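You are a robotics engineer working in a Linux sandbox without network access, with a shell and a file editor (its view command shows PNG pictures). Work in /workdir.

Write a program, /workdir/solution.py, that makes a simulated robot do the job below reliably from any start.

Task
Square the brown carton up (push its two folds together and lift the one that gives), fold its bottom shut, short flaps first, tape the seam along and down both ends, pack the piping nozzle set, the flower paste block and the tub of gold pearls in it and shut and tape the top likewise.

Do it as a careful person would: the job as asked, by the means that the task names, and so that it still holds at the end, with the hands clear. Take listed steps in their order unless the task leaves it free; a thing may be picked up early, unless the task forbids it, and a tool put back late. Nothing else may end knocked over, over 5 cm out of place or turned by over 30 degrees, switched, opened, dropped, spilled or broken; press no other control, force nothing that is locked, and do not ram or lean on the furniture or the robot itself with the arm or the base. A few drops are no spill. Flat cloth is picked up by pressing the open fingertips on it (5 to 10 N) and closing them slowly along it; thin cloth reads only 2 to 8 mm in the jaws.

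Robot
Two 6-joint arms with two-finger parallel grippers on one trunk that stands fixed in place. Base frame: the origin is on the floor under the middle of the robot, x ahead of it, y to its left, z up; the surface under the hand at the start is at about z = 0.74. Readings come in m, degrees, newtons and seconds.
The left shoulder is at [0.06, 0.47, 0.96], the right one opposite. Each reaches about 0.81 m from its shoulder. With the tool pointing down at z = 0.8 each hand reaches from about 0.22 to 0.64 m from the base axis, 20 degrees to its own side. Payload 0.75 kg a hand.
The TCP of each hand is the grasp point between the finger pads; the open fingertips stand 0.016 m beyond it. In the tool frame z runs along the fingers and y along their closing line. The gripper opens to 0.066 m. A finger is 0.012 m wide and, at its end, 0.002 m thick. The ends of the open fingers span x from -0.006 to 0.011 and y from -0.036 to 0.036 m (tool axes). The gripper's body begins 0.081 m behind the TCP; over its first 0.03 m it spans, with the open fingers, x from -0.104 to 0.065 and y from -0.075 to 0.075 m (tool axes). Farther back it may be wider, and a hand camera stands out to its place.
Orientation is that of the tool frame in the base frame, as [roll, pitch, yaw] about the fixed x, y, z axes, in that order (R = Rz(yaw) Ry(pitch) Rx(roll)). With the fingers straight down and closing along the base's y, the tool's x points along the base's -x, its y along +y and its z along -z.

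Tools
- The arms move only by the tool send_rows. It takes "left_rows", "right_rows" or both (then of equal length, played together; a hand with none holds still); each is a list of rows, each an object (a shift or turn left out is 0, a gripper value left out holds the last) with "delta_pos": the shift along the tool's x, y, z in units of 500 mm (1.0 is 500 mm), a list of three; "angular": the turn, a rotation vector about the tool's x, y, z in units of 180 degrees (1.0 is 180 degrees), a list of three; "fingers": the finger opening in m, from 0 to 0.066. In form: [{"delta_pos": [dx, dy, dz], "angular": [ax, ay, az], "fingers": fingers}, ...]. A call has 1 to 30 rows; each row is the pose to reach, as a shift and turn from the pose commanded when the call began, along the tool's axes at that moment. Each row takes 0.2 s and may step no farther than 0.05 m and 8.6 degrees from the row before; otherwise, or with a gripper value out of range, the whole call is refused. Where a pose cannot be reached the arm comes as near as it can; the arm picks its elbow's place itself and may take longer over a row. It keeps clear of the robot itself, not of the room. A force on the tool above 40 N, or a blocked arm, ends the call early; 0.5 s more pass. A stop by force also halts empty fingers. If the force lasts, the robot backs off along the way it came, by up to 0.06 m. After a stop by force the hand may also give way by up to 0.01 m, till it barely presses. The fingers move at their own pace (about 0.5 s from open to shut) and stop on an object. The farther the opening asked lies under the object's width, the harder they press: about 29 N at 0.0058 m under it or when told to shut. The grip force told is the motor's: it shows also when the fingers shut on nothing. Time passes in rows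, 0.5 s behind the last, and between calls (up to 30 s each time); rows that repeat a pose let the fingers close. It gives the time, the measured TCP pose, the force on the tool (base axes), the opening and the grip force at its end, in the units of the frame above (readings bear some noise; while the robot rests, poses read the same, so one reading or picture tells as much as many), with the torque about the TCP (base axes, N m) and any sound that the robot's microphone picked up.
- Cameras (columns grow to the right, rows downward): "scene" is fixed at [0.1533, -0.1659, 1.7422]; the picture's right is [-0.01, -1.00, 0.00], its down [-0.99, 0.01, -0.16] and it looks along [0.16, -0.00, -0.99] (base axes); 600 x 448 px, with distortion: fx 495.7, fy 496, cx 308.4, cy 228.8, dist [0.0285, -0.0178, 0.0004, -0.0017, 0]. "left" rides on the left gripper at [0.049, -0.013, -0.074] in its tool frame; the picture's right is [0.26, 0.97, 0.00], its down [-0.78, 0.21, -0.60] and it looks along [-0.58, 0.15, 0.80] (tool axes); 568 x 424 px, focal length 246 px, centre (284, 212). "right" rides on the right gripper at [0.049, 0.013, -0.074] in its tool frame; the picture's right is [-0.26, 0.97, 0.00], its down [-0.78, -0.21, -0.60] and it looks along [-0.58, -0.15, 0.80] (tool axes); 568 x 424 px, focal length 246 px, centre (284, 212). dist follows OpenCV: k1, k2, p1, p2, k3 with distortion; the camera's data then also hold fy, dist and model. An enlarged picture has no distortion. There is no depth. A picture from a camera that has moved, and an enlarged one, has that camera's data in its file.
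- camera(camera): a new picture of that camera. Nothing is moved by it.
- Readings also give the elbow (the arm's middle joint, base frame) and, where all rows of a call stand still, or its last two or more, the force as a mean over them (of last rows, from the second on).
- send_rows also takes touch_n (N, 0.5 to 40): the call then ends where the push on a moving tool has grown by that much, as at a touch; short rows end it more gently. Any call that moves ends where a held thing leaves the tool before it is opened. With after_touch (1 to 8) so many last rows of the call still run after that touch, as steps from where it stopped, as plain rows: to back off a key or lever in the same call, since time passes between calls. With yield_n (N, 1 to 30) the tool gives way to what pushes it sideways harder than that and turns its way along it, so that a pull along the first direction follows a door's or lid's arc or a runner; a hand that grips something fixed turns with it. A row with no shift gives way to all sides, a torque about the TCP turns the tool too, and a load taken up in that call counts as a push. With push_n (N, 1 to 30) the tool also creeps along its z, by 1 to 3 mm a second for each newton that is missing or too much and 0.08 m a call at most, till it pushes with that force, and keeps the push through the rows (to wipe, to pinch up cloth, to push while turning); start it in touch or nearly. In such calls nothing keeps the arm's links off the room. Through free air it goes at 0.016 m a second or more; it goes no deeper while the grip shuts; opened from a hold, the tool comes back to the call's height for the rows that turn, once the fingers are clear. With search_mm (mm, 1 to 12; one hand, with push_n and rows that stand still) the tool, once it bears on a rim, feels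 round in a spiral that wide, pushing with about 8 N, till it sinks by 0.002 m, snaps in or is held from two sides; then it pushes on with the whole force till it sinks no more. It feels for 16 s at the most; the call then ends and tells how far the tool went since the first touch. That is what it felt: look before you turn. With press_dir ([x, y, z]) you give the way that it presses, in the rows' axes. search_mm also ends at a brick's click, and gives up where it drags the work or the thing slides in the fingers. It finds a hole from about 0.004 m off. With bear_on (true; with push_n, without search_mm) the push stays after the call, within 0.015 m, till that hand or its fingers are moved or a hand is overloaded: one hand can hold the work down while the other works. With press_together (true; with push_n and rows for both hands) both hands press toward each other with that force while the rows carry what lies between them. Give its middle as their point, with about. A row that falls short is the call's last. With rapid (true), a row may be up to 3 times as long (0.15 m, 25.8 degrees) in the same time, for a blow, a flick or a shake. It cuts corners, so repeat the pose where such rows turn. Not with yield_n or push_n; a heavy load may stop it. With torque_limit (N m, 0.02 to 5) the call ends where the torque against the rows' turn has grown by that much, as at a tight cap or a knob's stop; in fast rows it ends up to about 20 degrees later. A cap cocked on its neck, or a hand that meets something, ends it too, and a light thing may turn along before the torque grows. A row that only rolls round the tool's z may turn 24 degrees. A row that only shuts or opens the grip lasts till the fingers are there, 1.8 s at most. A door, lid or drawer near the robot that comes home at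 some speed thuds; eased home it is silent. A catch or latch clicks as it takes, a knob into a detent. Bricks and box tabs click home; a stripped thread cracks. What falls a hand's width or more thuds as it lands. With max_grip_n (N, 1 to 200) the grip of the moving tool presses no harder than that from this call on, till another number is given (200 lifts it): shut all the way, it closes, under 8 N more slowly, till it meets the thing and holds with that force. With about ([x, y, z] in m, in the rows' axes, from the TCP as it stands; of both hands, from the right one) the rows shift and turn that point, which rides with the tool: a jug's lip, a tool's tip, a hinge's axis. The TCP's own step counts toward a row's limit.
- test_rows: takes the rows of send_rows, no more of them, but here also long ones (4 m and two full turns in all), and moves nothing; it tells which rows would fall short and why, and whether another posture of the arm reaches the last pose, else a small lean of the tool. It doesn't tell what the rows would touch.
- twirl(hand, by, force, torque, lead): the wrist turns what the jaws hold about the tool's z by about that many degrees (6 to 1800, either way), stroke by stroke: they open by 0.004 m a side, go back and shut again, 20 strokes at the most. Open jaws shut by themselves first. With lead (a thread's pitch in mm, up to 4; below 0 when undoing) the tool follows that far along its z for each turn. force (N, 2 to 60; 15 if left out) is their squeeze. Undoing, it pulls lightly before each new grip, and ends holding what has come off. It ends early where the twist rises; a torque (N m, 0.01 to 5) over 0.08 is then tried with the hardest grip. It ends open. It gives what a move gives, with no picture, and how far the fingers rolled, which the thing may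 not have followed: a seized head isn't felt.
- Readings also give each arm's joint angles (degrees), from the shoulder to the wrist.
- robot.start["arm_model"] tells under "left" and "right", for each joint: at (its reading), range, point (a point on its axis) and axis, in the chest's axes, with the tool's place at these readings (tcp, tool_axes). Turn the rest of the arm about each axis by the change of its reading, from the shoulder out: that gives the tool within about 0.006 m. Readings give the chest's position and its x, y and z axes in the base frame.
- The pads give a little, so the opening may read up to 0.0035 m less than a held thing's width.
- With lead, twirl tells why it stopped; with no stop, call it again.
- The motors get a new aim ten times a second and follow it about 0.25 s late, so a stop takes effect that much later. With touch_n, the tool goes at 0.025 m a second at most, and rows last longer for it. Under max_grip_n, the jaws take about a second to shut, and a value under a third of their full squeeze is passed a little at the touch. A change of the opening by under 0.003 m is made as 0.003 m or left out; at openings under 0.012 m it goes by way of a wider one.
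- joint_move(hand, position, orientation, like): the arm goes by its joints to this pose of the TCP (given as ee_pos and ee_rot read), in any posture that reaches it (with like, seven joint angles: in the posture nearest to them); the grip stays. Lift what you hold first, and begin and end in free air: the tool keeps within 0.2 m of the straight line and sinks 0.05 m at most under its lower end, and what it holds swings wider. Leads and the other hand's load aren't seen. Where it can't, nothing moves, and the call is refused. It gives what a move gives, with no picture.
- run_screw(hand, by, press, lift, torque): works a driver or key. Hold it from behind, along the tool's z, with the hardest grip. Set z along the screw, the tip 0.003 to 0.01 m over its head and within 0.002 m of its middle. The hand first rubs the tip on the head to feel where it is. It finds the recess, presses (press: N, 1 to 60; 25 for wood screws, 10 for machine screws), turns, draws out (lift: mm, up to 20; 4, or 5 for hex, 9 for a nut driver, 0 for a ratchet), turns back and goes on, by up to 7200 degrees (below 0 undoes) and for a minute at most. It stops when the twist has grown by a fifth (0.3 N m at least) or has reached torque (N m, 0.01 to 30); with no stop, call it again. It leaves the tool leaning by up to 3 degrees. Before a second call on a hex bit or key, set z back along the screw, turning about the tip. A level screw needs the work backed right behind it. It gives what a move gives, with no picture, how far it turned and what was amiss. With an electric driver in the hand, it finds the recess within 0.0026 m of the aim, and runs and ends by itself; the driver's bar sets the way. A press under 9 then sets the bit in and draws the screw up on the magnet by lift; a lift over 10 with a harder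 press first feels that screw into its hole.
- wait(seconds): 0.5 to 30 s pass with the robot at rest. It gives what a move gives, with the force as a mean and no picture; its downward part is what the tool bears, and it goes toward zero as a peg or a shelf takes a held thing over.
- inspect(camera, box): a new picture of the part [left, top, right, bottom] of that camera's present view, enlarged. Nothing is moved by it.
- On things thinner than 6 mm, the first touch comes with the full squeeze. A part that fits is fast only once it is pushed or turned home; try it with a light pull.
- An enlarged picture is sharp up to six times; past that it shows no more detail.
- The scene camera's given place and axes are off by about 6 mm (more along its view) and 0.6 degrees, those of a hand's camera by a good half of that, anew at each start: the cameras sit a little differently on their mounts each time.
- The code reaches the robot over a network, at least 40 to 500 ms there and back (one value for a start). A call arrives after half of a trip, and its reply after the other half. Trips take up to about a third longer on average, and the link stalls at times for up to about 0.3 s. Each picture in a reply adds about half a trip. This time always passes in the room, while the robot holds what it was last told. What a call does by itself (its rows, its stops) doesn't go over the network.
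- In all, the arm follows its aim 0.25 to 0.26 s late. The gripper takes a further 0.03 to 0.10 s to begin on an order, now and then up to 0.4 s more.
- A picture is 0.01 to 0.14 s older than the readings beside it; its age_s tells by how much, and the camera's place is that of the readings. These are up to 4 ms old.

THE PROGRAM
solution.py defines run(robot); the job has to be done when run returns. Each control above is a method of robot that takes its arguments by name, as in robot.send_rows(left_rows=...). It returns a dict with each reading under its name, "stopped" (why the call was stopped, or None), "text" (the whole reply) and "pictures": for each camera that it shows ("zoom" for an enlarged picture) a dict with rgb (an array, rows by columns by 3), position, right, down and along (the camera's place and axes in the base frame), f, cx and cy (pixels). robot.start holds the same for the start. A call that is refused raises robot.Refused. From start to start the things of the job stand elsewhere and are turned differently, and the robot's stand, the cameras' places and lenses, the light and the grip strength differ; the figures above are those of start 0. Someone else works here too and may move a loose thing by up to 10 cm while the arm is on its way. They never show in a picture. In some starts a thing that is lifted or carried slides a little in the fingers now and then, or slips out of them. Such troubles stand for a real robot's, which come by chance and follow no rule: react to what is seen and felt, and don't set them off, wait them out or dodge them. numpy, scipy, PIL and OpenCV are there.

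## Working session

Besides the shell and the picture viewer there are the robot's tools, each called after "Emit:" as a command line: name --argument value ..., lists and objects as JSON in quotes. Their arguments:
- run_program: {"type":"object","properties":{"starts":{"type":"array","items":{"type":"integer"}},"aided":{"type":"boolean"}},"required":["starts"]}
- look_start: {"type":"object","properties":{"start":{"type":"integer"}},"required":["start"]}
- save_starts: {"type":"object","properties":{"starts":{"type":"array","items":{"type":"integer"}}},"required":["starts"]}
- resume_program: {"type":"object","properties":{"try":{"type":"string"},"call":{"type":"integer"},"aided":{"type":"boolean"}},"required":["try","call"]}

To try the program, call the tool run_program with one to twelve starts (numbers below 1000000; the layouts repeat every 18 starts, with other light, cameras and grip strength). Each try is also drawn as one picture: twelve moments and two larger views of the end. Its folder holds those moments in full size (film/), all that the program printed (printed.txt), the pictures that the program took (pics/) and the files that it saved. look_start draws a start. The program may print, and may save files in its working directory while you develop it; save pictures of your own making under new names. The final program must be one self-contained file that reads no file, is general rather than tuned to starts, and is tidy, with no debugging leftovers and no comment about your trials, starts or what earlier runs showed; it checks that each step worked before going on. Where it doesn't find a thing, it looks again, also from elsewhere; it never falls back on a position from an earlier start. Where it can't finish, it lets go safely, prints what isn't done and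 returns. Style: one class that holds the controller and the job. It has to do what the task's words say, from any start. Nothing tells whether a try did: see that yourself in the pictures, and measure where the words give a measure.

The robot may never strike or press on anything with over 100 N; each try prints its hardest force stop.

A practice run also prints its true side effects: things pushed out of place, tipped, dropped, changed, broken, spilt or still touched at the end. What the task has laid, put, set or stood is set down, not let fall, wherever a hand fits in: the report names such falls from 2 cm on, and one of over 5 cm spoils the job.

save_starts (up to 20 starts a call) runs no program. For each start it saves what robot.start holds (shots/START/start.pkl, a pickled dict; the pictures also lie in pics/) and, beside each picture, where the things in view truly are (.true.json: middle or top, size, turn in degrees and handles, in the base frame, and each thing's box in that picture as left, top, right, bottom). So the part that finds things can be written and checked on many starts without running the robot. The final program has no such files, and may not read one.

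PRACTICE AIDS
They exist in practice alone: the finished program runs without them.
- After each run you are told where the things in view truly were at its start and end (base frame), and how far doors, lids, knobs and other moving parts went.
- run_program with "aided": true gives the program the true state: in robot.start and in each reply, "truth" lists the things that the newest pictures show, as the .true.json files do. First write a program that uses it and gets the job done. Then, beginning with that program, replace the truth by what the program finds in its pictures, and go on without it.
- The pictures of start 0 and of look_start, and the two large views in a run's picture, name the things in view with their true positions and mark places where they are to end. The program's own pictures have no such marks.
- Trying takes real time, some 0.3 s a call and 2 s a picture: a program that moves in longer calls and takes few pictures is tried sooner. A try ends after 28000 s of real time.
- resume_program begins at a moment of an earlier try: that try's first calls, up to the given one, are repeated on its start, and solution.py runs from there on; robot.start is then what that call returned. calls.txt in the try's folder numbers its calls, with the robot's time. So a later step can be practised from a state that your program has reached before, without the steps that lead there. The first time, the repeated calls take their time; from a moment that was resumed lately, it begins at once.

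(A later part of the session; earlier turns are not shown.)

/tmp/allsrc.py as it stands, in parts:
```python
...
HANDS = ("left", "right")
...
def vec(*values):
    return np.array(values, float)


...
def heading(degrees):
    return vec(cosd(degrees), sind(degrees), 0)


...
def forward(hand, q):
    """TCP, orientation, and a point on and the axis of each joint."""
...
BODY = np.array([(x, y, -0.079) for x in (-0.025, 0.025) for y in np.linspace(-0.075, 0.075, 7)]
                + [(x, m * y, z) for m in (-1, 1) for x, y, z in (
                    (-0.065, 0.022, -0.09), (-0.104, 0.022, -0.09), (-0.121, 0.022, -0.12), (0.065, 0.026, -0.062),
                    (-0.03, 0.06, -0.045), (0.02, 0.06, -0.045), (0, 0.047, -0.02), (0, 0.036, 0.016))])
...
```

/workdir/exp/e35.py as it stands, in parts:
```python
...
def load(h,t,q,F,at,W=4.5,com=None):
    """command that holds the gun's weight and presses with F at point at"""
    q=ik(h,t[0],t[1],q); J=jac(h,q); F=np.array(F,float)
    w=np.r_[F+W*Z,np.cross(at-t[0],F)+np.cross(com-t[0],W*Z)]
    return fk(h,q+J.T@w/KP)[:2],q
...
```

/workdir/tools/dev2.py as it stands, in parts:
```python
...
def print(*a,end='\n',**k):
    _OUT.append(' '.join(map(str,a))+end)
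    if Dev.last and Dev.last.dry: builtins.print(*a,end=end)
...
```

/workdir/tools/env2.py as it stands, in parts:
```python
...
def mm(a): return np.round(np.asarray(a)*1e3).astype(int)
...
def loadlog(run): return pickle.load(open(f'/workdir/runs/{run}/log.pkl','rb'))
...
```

View /tmp/m.png

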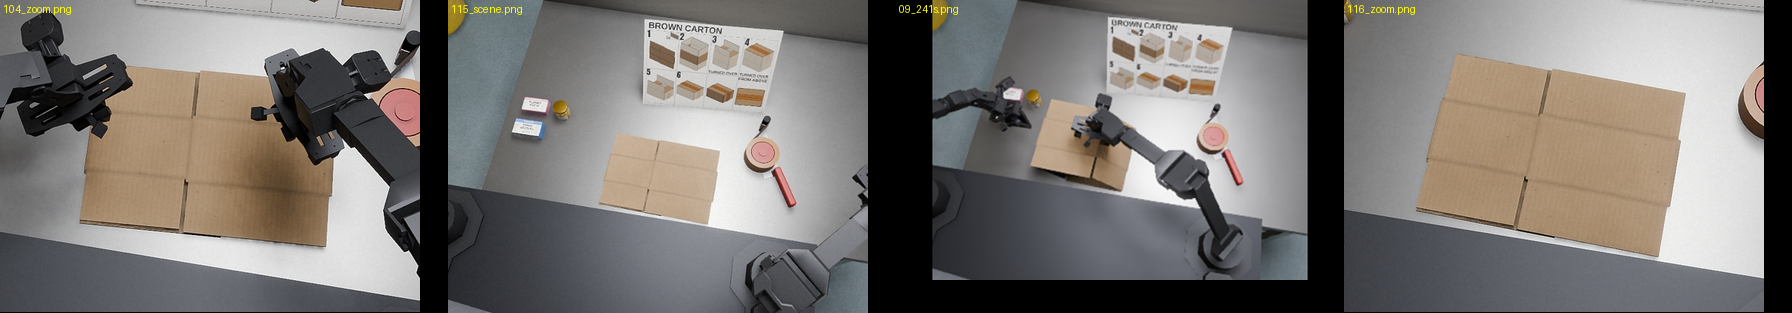

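```bash
cd /workdir; cat > solution.py <<'E'
def run(robot):
    for cam in ("scene","right"):
        r=robot.camera(camera=cam)
        print([(t['name'][-10:],t.get('centre'),t.get('tilt'),t.get('now')) for t in r['truth'] if t['name'] in('brown carton','brown carton left wall','brown carton back wall')])
E
ls runs | tail -3; sed -n 117,121p runs/062_start1/calls.txt
```

```text
062_start31
062_start4
062_start5
117 227.7 s send_rows
118 240.5 s wait
119 244.5 s send_rows
120 248.8 s send_rows
121 249.0 s inspect
```

Emit:
resume_program --try "062_start1" --call 119 --aided true

```text
start 1: the program ran to its end; ended at 245 s after 2 calls; force stops 0; side effects: kit carton right is still touched; picture: runs/068_start1/film.png
truly, at the start (base frame, m): brown carton middle [0.361, -0.09, 0.742], turned -87.0 degrees; piping nozzle set middle [0.277, 0.089, 0.76], turned -81.0 degrees; brown carton inside top [0.316, -0.092, 0.818], turned -87.0 degrees; flower paste block middle [0.379, 0.15, 0.757], turned -91.0 degrees; tub of gold pearls middle [0.52, 0.115, 0.772], turned -116.0 degrees; brown carton front bottom flap middle [0.272, -0.095, 0.742], turned to 0.0 degrees (shut 90.0, open 0.0); brown carton left bottom flap middle [0.274, -0.065, 0.748], turned to 0.0 degrees (shut 90.0, open 0.0); brown carton left wall middle [0.359, -0.059, 0.748], turned to 2.0 degrees (shut 90.0, open 0.0); brown carton back wall middle [0.37, -0.239, 0.751], turned to 178.0 degrees (shut 90.0, open 0.0); brown carton back bottom flap middle [0.281, -0.245, 0.751], turned to 0.0 degrees (shut 90.0, open 0.0); brown carton left top flap middle [0.444, -0.054, 0.748], turned to 0.0 degrees (shut 90.0, open 0.0); brown carton front top flap middle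 [0.449, -0.084, 0.742], turned to 0.0 degrees (shut 90.0, open 0.0); brown carton back top flap middle [0.458, -0.234, 0.751], turned to 0.0 degrees (shut 90.0, open 0.0); red tape gun middle [0.387, -0.444, 0.769], turned 2.0 degrees; carton leaflet middle [0.698, -0.216, 0.873], turned -87.0 degrees
truly, at the end (base frame, m): brown carton middle [0.327, -0.214, 0.795], turned -91.0 degrees; piping nozzle set middle [0.422, 0.346, 0.76], turned -90.0 degrees; flower paste block middle [0.512, 0.347, 0.757], turned -89.0 degrees; tub of gold pearls middle [0.503, 0.25, 0.772], turned -145.0 degrees; brown carton back wall middle [0.33, -0.108, 0.906], turned to 76.5 degrees (shut 90.0, open 0.0); brown carton right wall middle [0.327, -0.253, 0.905], turned to 103.5 degrees (shut 90.0, open 0.0); brown carton back top flap middle [0.419, -0.11, 0.905], turned to 0.0 degrees (shut 90.0, open 0.0); brown carton back bottom flap middle [0.242, -0.105, 0.906], turned to 0.0 degrees (shut 90.0, open 0.0); brown carton right top flap middle [0.411, -0.255, 0.905], turned to 0.0 degrees (shut 90.0, open 0.0); brown carton right bottom flap middle [0.242, -0.25, 0.906], turned to 0.0 degrees (shut 90.0, open 0.0); brown carton front top flap middle [0.416, -0.217, 0.795], turned to 0.4 degrees (shut 90.0, open 0.0); brown carton left wall middle [0.331, -0.069, 0.796], turned to 103.5 degrees (shut 90.0, open 0.0); brown carton front bottom flap middle [0.238, -0.212, 0.796], turned to 0.1 degrees (shut 90.0, open 0.0); brown carton left top flap middle [0.416, -0.072, 0.795], turned to 0.0 degrees (shut 90.0, open 0.0); brown carton left bottom flap middle [0.246, -0.067, 0.796], turned to 0.0 degrees (shut 90.0, open 0.0); red tape gun middle [0.427, -0.458, 0.769], turned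 28.0 degrees
truly, parts that move: brown carton front bottom flap turns from 90 (shut) to 0 (open) degrees: 0 at the start, 0 to 0.1 on the way, 0.1 at the end; brown carton left bottom flap turns from 90 (shut) to 0 (open) degrees: 0 at the start, 0 to 0 on the way, 0 at the end; brown carton left wall turns from 90 (shut) to 0 (open) degrees: 2 at the start, 2 to 135.1 on the way, 103.5 at the end; brown carton back wall turns from 90 (shut) to 0 (open) degrees: 178 at the start, 45 to 178 on the way, 76.5 at the end; brown carton back bottom flap turns from 90 (shut) to 0 (open) degrees: 0 at the start, 0 to 0 on the way, 0 at the end; brown carton left top flap turns from 90 (shut) to 0 (open) degrees: 0 at the start, 0 to 0 on the way, 0 at the end; brown carton front top flap turns from 90 (shut) to 0 (open) degrees: 0 at the start, 0 to 0.4 on the way, 0.4 at the end; brown carton back top flap turns from 90 (shut) to 0 (open) degrees: 0 at the start, 0 to 0 on the way, 0 at the end
[('own carton', [0.327, -0.212, 0.794], 30, None), (' back wall', [0.33, -0.107, 0.906], None, 76.7), (' left wall', [0.331, -0.068, 0.797], None, 103.3)]
[('own carton', [0.327, -0.214, 0.795], 30, None), (' back wall', [0.33, -0.108, 0.906], None, 76.6), (' left wall', [0.331, -0.069, 0.796], None, 103.4)]
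```

```bash
cd /workdir; for r in 2 4 5 14 17 18 21 25 26 28; do echo "== $r"; python3 - $r <<'E'
import sys,re
t=open(f'/workdir/runs/062_start{sys.argv[1]}/out.txt').read().split('\n')
for i,l in enumerate(t):
    tr=re.findall(r'(-?\d+)/r(\d+)/d(-?\d+)/l(\d+)',l)
    a=[int(x[0]) for x in tr]
    cut=[k for k in range(1,len(a)) if a[k]<a[k-1]-30]
    if cut:
        print(t[i-1][:60]); print('   F',' '.join('/'.join(x) for x in tr[:cut[0]])); print('   B',' '.join('/'.join(x) for x in tr[cut[0]:]), '|',re.sub(r'-?\d+/r\d+/d-?\d+/l\d+ ','',l)[:50])
E
done
```

```text
== 2
-4/r59/d0/l3 6/r58/d0/l9 14/r57/d0/l18 31/r64/d0/l14 46/r62/
   F -2/57/0/3 5/58/-8/5 11/57/-14/6 18/58/-16/5 26/58/-17/4 43/57/-7/5 52/57/-4/16 63/51/-3/23 86/51/0/13 92/51/0/11
   B -9/51/-0/7 -4/50/0/17 7/51/0/21 16/51/-0/27 24/52/-0/33 34/54/0/36 50/55/0/27 62/53/0/17 79/53/0/11 92/54/0/12 | 233 box [ 347 -132] g51 err [0 1 0] -0.9 sh92/92 [
-3/r61/d0/l2 5/r58/d0/l10 16/r59/d-0/l14 33/r60/d-0/l13 46/r
   F -4/58/0/3 9/58/-2/5 20/58/-5/6 33/56/-7/7 42/56/-7/11 57/53/-4/10 71/49/-4/12 85/48/-4/12 94/49/-3/12
   B -9/50/1/8 -3/56/0/16 7/55/0/21 18/54/1/26 24/53/1/34 41/50/1/34 57/49/1/24 72/48/1/14 88/49/1/6 92/49/1/7 | 718 box [ 360 -151] g40 err [-1  2  2] -0.7 sh90/9
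== 4
-2/r59/d0/l2 7/r60/d0/l8 17/r59/d0/l14 34/r59/d0/l14 47/r59/
   F -3/60/-1/1 4/59/-8/3 11/59/-13/5 19/58/-14/6 32/58/-12/6 49/58/-2/8 63/52/-1/12 78/48/-2/13 93/47/-5/7
   B -7/51/0/5 1/51/0/13 14/52/0/15 24/53/0/19 34/55/0/22 42/45/0/27 49/41/0/33 51/38/-0/42 56/37/-0/54 57/38/-0/59 56/38/-1/60 | shut: the back flap does not go down
== 5
-3/r58/d0/l4 6/r58/d0/l10 15/r61/d-0/l16 30/r61/d-1/l14 45/r
   F -4/58/-0/3 5/60/-8/3 11/58/-13/5 20/58/-14/5 28/58/-16/4 47/58/-5/5 56/56/-2/18 75/52/2/13 91/51/1/8
   B -11/52/1/9 -5/52/-0/17 3/50/-0/24 12/52/-1/29 28/55/-0/28 34/54/-0/28 40/53/-0/33 50/50/-0/34 65/48/-0/28 85/49/1/16 89/48/1/19 87/49/1/23 | 221 box [ 327 -157] g55 err [-5 -8 -1] 2.4 sh87/90
-4/r59/d0/l3 6/r59/d0/l9 18/r59/d-0/l13 35/r61/d0/l12 47/r60
   F -4/58/-1/3 6/59/-4/5 17/57/-7/6 28/57/-9/8 38/56/-9/9 51/54/-6/10 65/49/-5/10 80/47/-5/11 93/47/-5/6
   B -9/54/0/7 -5/53/0/18 5/51/0/24 11/50/0/33 35/57/2/25 40/54/2/26 44/46/2/35 49/44/1/43 65/47/0/38 83/49/0/17 89/49/0/19 | 501 box [ 325 -166] g42 err [-1 -2  2] -0.6 sh89/9
== 14
-2/r59/d0/l1 8/r59/d0/l7 16/r59/d0/l15 31/r61/d0/l15 46/r61/
   F -2/59/0/1 9/60/-5/2 17/59/-9/5 29/59/-9/6 41/58/-8/9 55/50/-5/13 69/47/-5/14 84/48/-5/15 92/50/-4/13
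   B -11/52/-0/8 4/50/0/10 14/52/0/15 27/55/0/16 34/51/0/20 41/47/0/27 45/43/0/35 51/42/0/43 55/44/-0/48 79/52/-0/33 91/52/-0/13 | 221 box [ 340 -140] g54 err [-7 -1  0] -0.2 sh91/9
-3/r61/d0/l2 6/r60/d0/l9 17/r59/d0/l14 35/r57/d0/l14 46/r58/
   F -2/59/-0/1 13/58/-0/3 25/59/-3/3 39/60/-3/7 52/51/-4/12 66/50/-3/12 82/49/-3/12 93/49/-3/12
   B -9/50/1/8 -4/53/1/17 8/52/1/21 23/53/1/23 32/54/1/27 43/55/1/25 59/52/1/20 75/52/1/12 92/53/2/11 | 491 box [ 354 -156] g44 err [-9  0  2] -0.1 sh88/9
== 17
-2/r59/d0/l2 8/r57/d0/l8 18/r59/d0/l14 35/r60/d-1/l12 46/r59
   F -6/59/-2/3 2/59/-10/4 8/58/-14/6 15/57/-16/6 26/56/-15/6 38/56/-12/7 54/56/-2/10 67/52/-2/9 83/49/-2/8 91/49/-2/8
   B -5/50/0/4 1/51/1/13 17/53/1/12 27/55/1/16 33/47/1/24 38/44/0/33 42/44/-0/42 50/46/-1/45 63/47/-0/38 76/50/-0/21 91/50/-1/14 | 237 box [ 335 -145] g49 err [10  1  0] -0.9 sh89/8
-2/r59/d0/l2 7/r59/d0/l8 17/r59/d0/l14 37/r61/d0/l11 48/r61/
   F -2/59/-0/2 10/58/-2/4 22/58/-4/6 34/58/-5/7 47/55/-6/10 61/50/-5/9 75/49/-4/9 91/49/-4/8
   B -7/47/1/7 -1/54/1/15 10/54/1/19 18/53/0/25 28/53/0/30 38/52/0/31 55/49/0/25 73/50/0/12 90/50/0/4 | 563 box [ 328 -154] g34 err [9 1 2] -1.1 sh89/92 [
== 18
-2/r58/d0/l3 8/r58/d0/l8 15/r58/d0/l17 32/r63/d-0/l13 46/r62
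   F -3/57/0/3 6/60/-7/3 12/57/-12/6 18/57/-16/7 25/57/-18/6 40/57/-11/6 54/57/-3/9 70/52/-1/8 86/49/-3/9 91/49/-3/9
   B -8/51/-0/6 -2/52/0/15 9/52/0/20 22/53/0/22 33/56/1/24 41/46/1/28 44/40/0/37 48/39/0/47 57/42/0/52 68/45/-0/44 80/46/-0/27 92/48/0/27 | 224 box [ 323 -147] g43 err [ 4 -1  0] -2.7 sh94/9
-2/r59/d0/l2 7/r58/d0/l8 18/r57/d0/l14 34/r62/d0/l12 49/r61/
   F -3/58/0/3 9/58/-1/6 19/58/-7/6 32/57/-8/6 41/55/-8/9 56/50/-6/10 71/50/-3/9 84/50/-3/9 92/48/-4/9
   B -6/51/0/5 -1/52/1/14 9/53/1/20 20/53/1/25 30/51/1/30 41/52/1/30 53/51/1/26 69/51/1/17 88/51/1/7 91/51/1/10 | 499 box [ 329 -156] g36 err [ 2 -5  2] -1.3 sh88/9
== 21
-4/r60/d0/l3 7/r58/d0/l8 14/r59/d0/l18 32/r63/d-0/l13 47/r61
   F -4/58/-0/3 2/58/-9/5 10/58/-12/7 19/57/-14/7 28/56/-15/6 40/55/-12/6 48/54/-9/15 57/50/-8/20 78/50/-4/12 92/49/-5/6
   B -2/49/0/3 2/51/1/12 19/53/1/11 25/55/0/18 36/48/0/22 43/44/0/28 46/42/0/37 48/42/-1/46 54/41/-1/54 60/44/-1/53 79/49/-1/39 91/50/-0/16 | 236 box [ 343 -133] g52 err [3 2 0] 0.1 sh91/90 [9
-3/r58/d0/l3 6/r59/d0/l10 16/r59/d-0/l15 35/r64/d0/l10 49/r6
   F -3/58/0/3 9/58/-1/6 20/57/-5/7 34/59/-6/7 44/55/-7/10 57/50/-7/10 71/47/-7/11 85/47/-7/10 93/47/-7/10
   B -5/51/-0/4 0/51/1/14 10/51/1/20 19/52/1/25 38/59/1/20 43/49/1/23 49/41/1/32 52/36/1/43 56/36/1/55 60/37/1/59 64/40/1/57 74/41/-0/53 90/43/0/30 | 514 box [ 337 -156] g46 err [3 3 2] -0.0 sh88/92 [
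== 25
-1/r59/d0/l1 9/r58/d-0/l7 14/r58/d-0/l17 24/r56/d-2/l22 41/r
   F -4/59/-1/2 2/59/-10/3 7/57/-16/5 12/57/-18/6 19/56/-20/5 33/57/-12/6 47/55/-8/6 56/54/-5/16 73/51/-2/15 89/49/-3/11 90/49/-3/18
   B -9/50/0/7 -5/53/0/17 4/53/0/23 11/53/0/31 21/53/1/36 32/54/0/38 52/55/0/27 65/54/0/14 82/53/1/9 91/53/1/12 | 234 box [ 386 -134] g49 err [0 7 0] 0.1 sh93/92 [9
== 26
54/r58/d0/l2 68/r56/d0/l4 82/r54/d-0/l3 98/r54/d-0/l3 112/r5
   F -8/59/-5/3 -2/59/-11/5 3/59/-16/6 9/58/-18/6 17/57/-17/7 32/58/-9/8 45/55/-7/7 53/53/-5/16 71/50/-3/11 86/47/-3/9 92/49/-3/9
   B -0/49/0/4 1/50/0/13 13/51/1/18 23/54/1/21 31/56/0/25 36/49/0/32 39/43/-0/41 42/43/-0/51 47/44/-0/55 52/44/-1/53 72/50/-0/40 88/50/0/14 88/49/0/18 88/50/0/22 | 251 box [ 320 -157] g47 err [10  0  0] -1.4 sh91/9
-2/r60/d0/l1 9/r59/d0/l6 22/r58/d0/l10 36/r59/d0/l12 50/r59/
   F -3/57/0/3 9/59/-2/5 19/58/-8/5 30/56/-9/6 39/57/-10/9 56/57/-3/9 72/51/-2/9 86/51/-2/10 91/51/-1/10
   B -9/51/0/7 -5/52/-0/17 5/51/0/23 8/51/0/34 14/50/-0/44 21/50/-0/51 31/53/-0/48 44/56/0/41 57/56/0/27 74/55/1/15 90/55/1/14 | 545 box [ 321 -165] g43 err [ 8 -1  2] -0.8 sh88/9
== 28
-2/r59/d0/l1 8/r60/d0/l7 16/r60/d-0/l15 30/r59/d-0/l17 44/r5
   F -4/59/-1/2 3/59/-8/4 8/57/-14/6 13/57/-18/7 24/57/-17/6 37/57/-12/5 51/57/-4/8 61/51/-3/16 79/50/-2/11 91/49/-4/6
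   B -4/49/1/4 -1/52/0/15 7/51/0/22 16/52/0/28 26/54/0/32 35/55/0/32 41/48/0/36 48/46/0/41 60/47/0/39 75/49/0/26 92/49/0/15 | 223 box [ 335 -129] g47 err [6 3 0] -0.4 sh92/91 [
-1/r61/d-0/l1 9/r58/d-0/l6 16/r58/d-0/l16 32/r63/d-0/l14 47/
   F -3/59/0/3 9/58/-1/6 21/58/-4/7 33/58/-7/6 43/55/-7/10 58/52/-4/9 72/49/-4/10 87/49/-4/10 93/49/-4/10
   B -5/51/1/5 -1/50/1/15 6/53/1/23 17/52/1/27 25/52/1/34 38/53/-1/34 49/53/-1/27 66/52/-1/17 86/53/-0/7 91/53/0/11 | 500 box [ 345 -149] g40 err [3 3 2] 0.8 sh88/92 [9
```

```bash
cd /workdir; grep -n "back flap does not" -B1 runs/062_start4/out.txt | cut -c1-40; python3 -W ignore - <<'E'
exec(open('/workdir/tools/env2.py').read())
def show(run,a,b):
    E=pickle.load(open(sorted(glob.glob(f'/workdir/runs/{run}/state_*.pkl'))[0],'rb'))['errors']
    u=heading(127); v=np.cross(u,Z); M=np.array([u,v,Z])
    for l in loadlog(run):
        if a<=l[0]<=b and l[1] not in('camera','inspect'):
            o=''
            P={}
            for h in HANDS:
                q=np.radians(np.delete(l[3][h+'_joint angles'],2))+E[h][:6]; p,R=forward(h,q)[:2]; P[h]=p+BODY@R.T
                o+=f" | p{mm(M@(p-vec(.328,-.125,.917)))} cmd{mm(M@(l[2][h][0]-vec(*l[3][h+'_ee_pos'])))} F{np.round(M@l[3][h+'_contact_force']).astype(int)}"
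            d=np.linalg.norm(P['left'][:,None]-P['right'][None],axis=2); i,j=np.unravel_index(d.argmin(),d.shape)
            print(l[0],o,mm(d.min()),mm(BODY[i]),mm(BODY[j]))
show('062_start4',196,215)
E
```

```text
29--2/r59/d0/l2 7/r60/d0/l8 17/r59/d0/l1
30:-3/r60/d-1/l1 4/r59/d-8/l3 11/r59/d-1
196  | p[46 71 55] cmd[-3 -1 13] F[ 8  1 -2] | p[-56  28 108] cmd[-2  2 17] F[ 0  1 -3] 9 [-104  -22  -90] [-30  60 -45]
197  | p[46 71 56] cmd[-3 -1 13] F[ 6  1 -2] | p[-241 -168  155] cmd[-1 -2  3] F[-2  5  2] 243 [-121  -22 -120] [ 25  75 -79]
199  | p[46 71 55] cmd[-2  0 13] F[ 6  2 -1] | p[  22 -144  116] cmd[0 1 4] F[2 4 3] 108 [-25 -75 -79] [ 20  60 -45]
200  | p[46 72 55] cmd[-2 -2 13] F[ 4  2 -1] | p[  21 -118   64] cmd[1 6 6] F[-1 -5 -3] 77 [-25 -75 -79] [ 20  60 -45]
201  | p[44 79 56] cmd[-1 -9 13] F[ 2  2 -1] | p[  21 -103   64] cmd[0 7 6] F[ 0 -7  0] 69 [-25 -75 -79] [ 20  60 -45]
202  | p[44 84 56] cmd[  1 -18  13] F[ 3  5 -1] | p[ 21 -92  63] cmd[-2  9  6] F[-1 -8  0] 61 [-25 -75 -79] [ 20  60 -45]
203  | p[44 85 55] cmd[  2 -26  12] F[ 1  5 -2] | p[ 20 -83  61] cmd[-4  9  5] F[-1 -9  2] 54 [-25 -75 -79] [ 20  60 -45]
204  | p[45 83 55] cmd[  2 -30  10] F[ 4  6 -2] | p[ 19 -73  57] cmd[-4  8  4] F[ -1 -10   4] 45 [-25 -75 -79] [ 25  75 -79]
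205  | p[45 74 54] cmd[  1 -23  10] F[-1  3  1] | p[  9 -68  46] cmd[-7  3 -2] F[ 3 -2  8] 41 [-25 -75 -79] [ 25  75 -79]
206  | p[45 72 55] cmd[  1 -14  11] F[-1  1 -2] | p[ -5 -67  32] cmd[-11   1  -4] F[ 5 -1  9] 48 [-30 -60 -45] [ 20  60 -45]
207  | p[45 73 54] cmd[ 1 -9 13] F[-2  1 -1] | p[-18 -64  19] cmd[-12   2  -4] F[5 0 9] 56 [-30 -60 -45] [ 25  75 -79]
208  | p[45 77 54] cmd[-1 -4 13] F[-1 -1  0] | p[-19 -60   6] cmd[-6 -1 -3] F[3 2 9] 55 [-30 -60 -45] [ 25  75 -79]
209  | p[45 74 53] cmd[ 0 -2 15] F[-4  0  1] | p[-21 -52   5] cmd[-4  4  2] F[ 0 -7  2] 54 [-30 -60 -45] [ 25  75 -79]
210  | p[54 58 65] cmd[-1 -5 11] F[ 3  2 -1] | p[-21 -52   5] cmd[-4  4  2] F[ 0 -6  3] 63 [-30 -60 -45] [ 65  26 -62]
211  | p[56 51 66] cmd[ -1 -14  13] F[10  4 -4] | p[-21 -52   5] cmd[-4  4  2] F[ 0 -6  3] 58 [-30 -60 -45] [ 65  26 -62]
212  | p[56 39 66] cmd[  0 -15  13] F[10  4 -3] | p[-22 -52   5] cmd[-3  3  2] F[-1 -7  4] 50 [-30 -60 -45] [ 65  26 -62]
213  | p[55 30 65] cmd[  1 -20  10] F[8 6 1] | p[-22 -52   5] cmd[-2  3  2] F[ 0 -3  2] 44 [-30 -60 -45] [ 65  26 -62]
214  | p[53 20 63] cmd[  6 -22   0] F[-2  3  6] | p[-22 -52   5] cmd[-2  2  3] F[ 0 -2  4] 40 [-30 -60 -45] [ 65  26 -62]
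215  | p[54 20 51] cmd[  7 -25  -3] F[-1  4  8] | p[-22 -52   5] cmd[-1  3  2] F[ 0 -3  3] 32 [-30 -60 -45] [ 65  26 -62]
```

```bash
cd /workdir; cat > tools/hh.py <<'E'
exec(open('/workdir/tools/env2.py').read())
def show(run,a,b,c,g):
    E=pickle.load(open(sorted(glob.glob(f'/workdir/runs/{run}/state_*.pkl'))[0],'rb'))['errors']
    u=heading(g+90); v=np.cross(u,Z); M=np.array([u,v,Z])
    for l in loadlog(run):
        if a<=l[0]<=b and l[1] not in('camera','inspect'):
            o=''
            P={}
            for h in HANDS:
                q=np.radians(np.delete(l[3][h+'_joint angles'],2))+E[h][:6]; p,R=forward(h,q)[:2]; P[h]=p+BODY@R.T
                o+=f" | p{mm(M@(p-c))} cmd{mm(M@(l[2][h][0]-vec(*l[3][h+'_ee_pos'])))} F{np.round(M@l[3][h+'_contact_force']).astype(int)} T{np.round(M@l[3][h+'_wrist_torque'],1)} o{l[3][h+'_opening']*1e3:.0f}"
            d=np.linalg.norm(P['left'][:,None]-P['right'][None],axis=2); i,j=np.unravel_index(d.argmin(),d.shape)
            print(l[0],o,mm(d.min()))
a=sys.argv; show(a[1],int(a[2]),int(a[3]),vec(*map(float,a[4:7])),float(a[7]))
E
python3 -W ignore tools/hh.py 062_start4 213 223 .328 -.125 .917 37; cat runs/062_start4/calls.txt | sed -n 218,222p; ls runs/062_start4/film
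```

```text
213  | p[55 30 65] cmd[  1 -20  10] F[8 6 1] T[-0.2  0.   0.1] o66 | p[-22 -52   5] cmd[-2  3  2] F[ 0 -3  2] T[-0.3  0.1 -0. ] o66 44
214  | p[53 20 63] cmd[  6 -22   0] F[-2  3  6] T[-0.1  0.1  0.1] o66 | p[-22 -52   5] cmd[-2  2  3] F[ 0 -2  4] T[-0.3  0.  -0.1] o66 40
215  | p[54 20 51] cmd[  7 -25  -3] F[-1  4  8] T[-0.3  0.1  0.1] o66 | p[-22 -52   5] cmd[-1  3  2] F[ 0 -3  3] T[-0.2  0.1 -0. ] o66 32
216  | p[53 19 45] cmd[  9 -32  -3] F[1 5 9] T[-0.3  0.1  0.1] o66 | p[-23 -52   5] cmd[0 3 2] F[ 0 -2  5] T[-0.2  0.1 -0.1] o66 27
217  | p[52 20 41] cmd[ 11 -40  -6] F[ 0  6 11] T[-0.3  0.1  0.1] o66 | p[-23 -52   5] cmd[0 3 2] F[-2 -7  6] T[-0.1  0.  -0. ] o66 24
218  | p[52 19 38] cmd[ 15 -52  -7] F[ 6 12 11] T[-0.5 -0.   0.1] o66 | p[-23 -52   4] cmd[1 4 2] F[-2 -9  7] T[-0.1  0.1 -0. ] o66 22
219  | p[52 17 38] cmd[ 17 -57 -10] F[ 1 11 14] T[-0.5  0.2  0.1] o66 | p[-23 -52   4] cmd[1 4 3] F[ -3 -10   6] T[-0.1  0.1 -0. ] o66 21
220  | p[51 17 39] cmd[ 18 -56 -12] F[ 0 10 14] T[-0.5  0.2  0.1] o66 | p[-23 -53   4] cmd[1 4 3] F[-2 -8  7] T[-0.   0.1  0. ] o66 21
221  | p[49 25 42] cmd[-2 -7 25] F[-1  1 -2] T[-0.   0.1  0.1] o66 | p[-23 -53   5] cmd[2 4 7] F[-1 -3 -1] T[-0.1  0.  -0.1] o66 24
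222  | p[48 28 44] cmd[-2 -2 26] F[-4 -1 -2] T[0.  0.2 0. ] o66 | p[-23 -52   5] cmd[1 4 6] F[-1 -3  0] T[-0.2  0.  -0. ] o66 24
223  | p[71 23 74] cmd[ 2  0 21] F[-9 -3  0] T[ 0.  -0.1 -0.1] o66 | p[-31 -64  42] cmd[ 0  4 13] F[ 1  0 -4] T[-0.2  0.  -0. ] o66 52
218 392.1 s send_rows
219 392.8 s send_rows
220 393.6 s send_rows
221 395.7 s send_rows
222 397.1 s send_rows
00_0s.png
01_24s.png
02_57s.png
03_71s.png
04_90s.png
05_117s.png
06_151s.png
07_180s.png
08_227s.png
09_285s.png
10_386s.png
11_455s.png
```

```bash
cd /workdir; cat > solution.py <<'E'
def run(robot):
    for cam in ("left","right","scene"):
        r=robot.camera(camera=cam)
    print([(t['name'][13:],t.get('centre'),t.get('yaw'),t.get('tilt'),t.get('now')) for t in r['truth'] if 'brown' in t['name']])
E
```

```text
(no output)
```

Emit:
resume_program --try "062_start4" --call 220 --aided true

```text
start 4: the program ran to its end; ended at 394 s after 3 calls; force stops 0; side effects: kit carton is still touched; kit carton back bottom is still touched; kit carton front bottom is still touched; picture: runs/069_start4/film.png
truly, at the start (base frame, m): brown carton middle [0.361, -0.096, 0.742], turned -90.0 degrees; piping nozzle set middle [0.286, 0.167, 0.76], turned 114.0 degrees; brown carton inside top [0.316, -0.096, 0.818], turned -90.0 degrees; flower paste block middle [0.398, 0.14, 0.757], turned -172.0 degrees; tub of gold pearls middle [0.491, 0.114, 0.772], turned -91.0 degrees; brown carton left wall middle [0.361, -0.066, 0.748], turned to 2.0 degrees (shut 90.0, open 0.0); brown carton left top flap middle [0.446, -0.066, 0.748], turned to 0.0 degrees (shut 90.0, open 0.0); brown carton front top flap middle [0.45, -0.096, 0.742], turned to 0.0 degrees (shut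 90.0, open 0.0); brown carton back wall middle [0.361, -0.246, 0.751], turned to 178.0 degrees (shut 90.0, open 0.0); brown carton back top flap middle [0.449, -0.246, 0.751], turned to 0.0 degrees (shut 90.0, open 0.0); brown carton left bottom flap middle [0.276, -0.066, 0.748], turned to 0.0 degrees (shut 90.0, open 0.0); brown carton front bottom flap middle [0.272, -0.096, 0.742], turned to 0.0 degrees (shut 90.0, open 0.0); brown carton back bottom flap middle [0.272, -0.246, 0.751], turned to 0.0 degrees (shut 90.0, open 0.0); carton leaflet middle [0.682, -0.145, 0.873], turned -96.0 degrees; red tape gun middle [0.415, -0.482, 0.769], turned -2.0 degrees
truly, at the end (base frame, m): brown carton middle [0.279, -0.195, 0.866], turned -41.0 degrees; piping nozzle set middle [0.425, 0.344, 0.76], turned 89.0 degrees; brown carton inside top [0.329, -0.137, 0.911], turned -41.0 degrees; flower paste block middle [0.515, 0.344, 0.757], turned -89.0 degrees; tub of gold pearls middle [0.506, 0.25, 0.772], turned -91.0 degrees; brown carton front bottom flap middle [0.304, -0.166, 0.918], turned to 89.1 degrees (shut 90.0, open 0.0); brown carton left bottom flap middle [0.279, -0.095, 0.913], turned to 89.7 degrees (shut 90.0, open 0.0); brown carton back bottom flap middle [0.375, -0.094, 0.953], turned to 21.6 degrees (shut 90.0, open 0.0); brown carton right bottom flap middle [0.384, -0.183, 0.912], turned to 91.0 degrees (shut 90.0, open 0.0); brown carton left wall middle [0.251, -0.069, 0.866], turned to 87.4 degrees (shut 90.0, open 0.0); brown carton back wall middle [0.385, -0.084, 0.866], turned to 92.6 degrees (shut 90.0, open 0.0); brown carton right wall middle [0.412, -0.21, 0.866], turned to 87.4 degrees (shut 90.0, open 0.0); brown carton right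 top flap middle [0.412, -0.21, 0.781], turned to 0.0 degrees (shut 90.0, open 0.0); brown carton back top flap middle [0.386, -0.082, 0.778], turned to -2.8 degrees (shut 90.0, open 0.0); red tape gun middle [0.427, -0.495, 0.769], turned 21.0 degrees; carton leaflet middle [0.682, -0.145, 0.873], turned -96.0 degrees
truly, parts that move: brown carton left wall turns from 90 (shut) to 0 (open) degrees: 2 at the start, 2 to 135.1 on the way, 87.4 at the end; brown carton left top flap turns from 90 (shut) to 0 (open) degrees: 0 at the start, 0 to 0 on the way, -0 at the end; brown carton front top flap turns from 90 (shut) to 0 (open) degrees: 0 at the start, -1.8 to 5 on the way, 5 at the end; brown carton back wall turns from 90 (shut) to 0 (open) degrees: 178 at the start, 45 to 178 on the way, 92.6 at the end; brown carton back top flap turns from 90 (shut) to 0 (open) degrees: 0 at the start, -2.8 to 2.4 on the way, -2.8 at the end; brown carton left bottom flap turns from 90 (shut) to 0 (open) degrees: 0 at the start, -0.1 to 140.9 on the way, 89.7 at the end; brown carton front bottom flap turns from 90 (shut) to 0 (open) degrees: 0 at the start, -3.5 to 89.1 on the way, 89.1 at the end; brown carton back bottom flap turns from 90 (shut) to 0 (open) degrees: 0 at the start, -25.1 to 21.6 on the way, 21.6 at the end
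[('', [0.279, -0.195, 0.866], -41.0, 90, None), ('inside', None, -41.0, None, None), ('front bottom flap', [0.304, -0.166, 0.918], None, None, 89.1), ('left bottom flap', [0.279, -0.095, 0.913], None, None, 89.7), ('back bottom flap', [0.375, -0.094, 0.953], None, None, 21.5), ('right bottom flap', [0.384, -0.183, 0.912], None, None, 91.0), ('left wall', [0.251, -0.069, 0.866], None, None, 87.4), ('back wall', [0.385, -0.084, 0.866], None, None, 92.6), ('right wall', [0.412, -0.21, 0.866], None, None, 87.4), ('right top flap', [0.412, -0.21, 0.781], None, None, 0.0), ('back top flap', [0.386, -0.082, 0.778], None, None, -2.8)]
```

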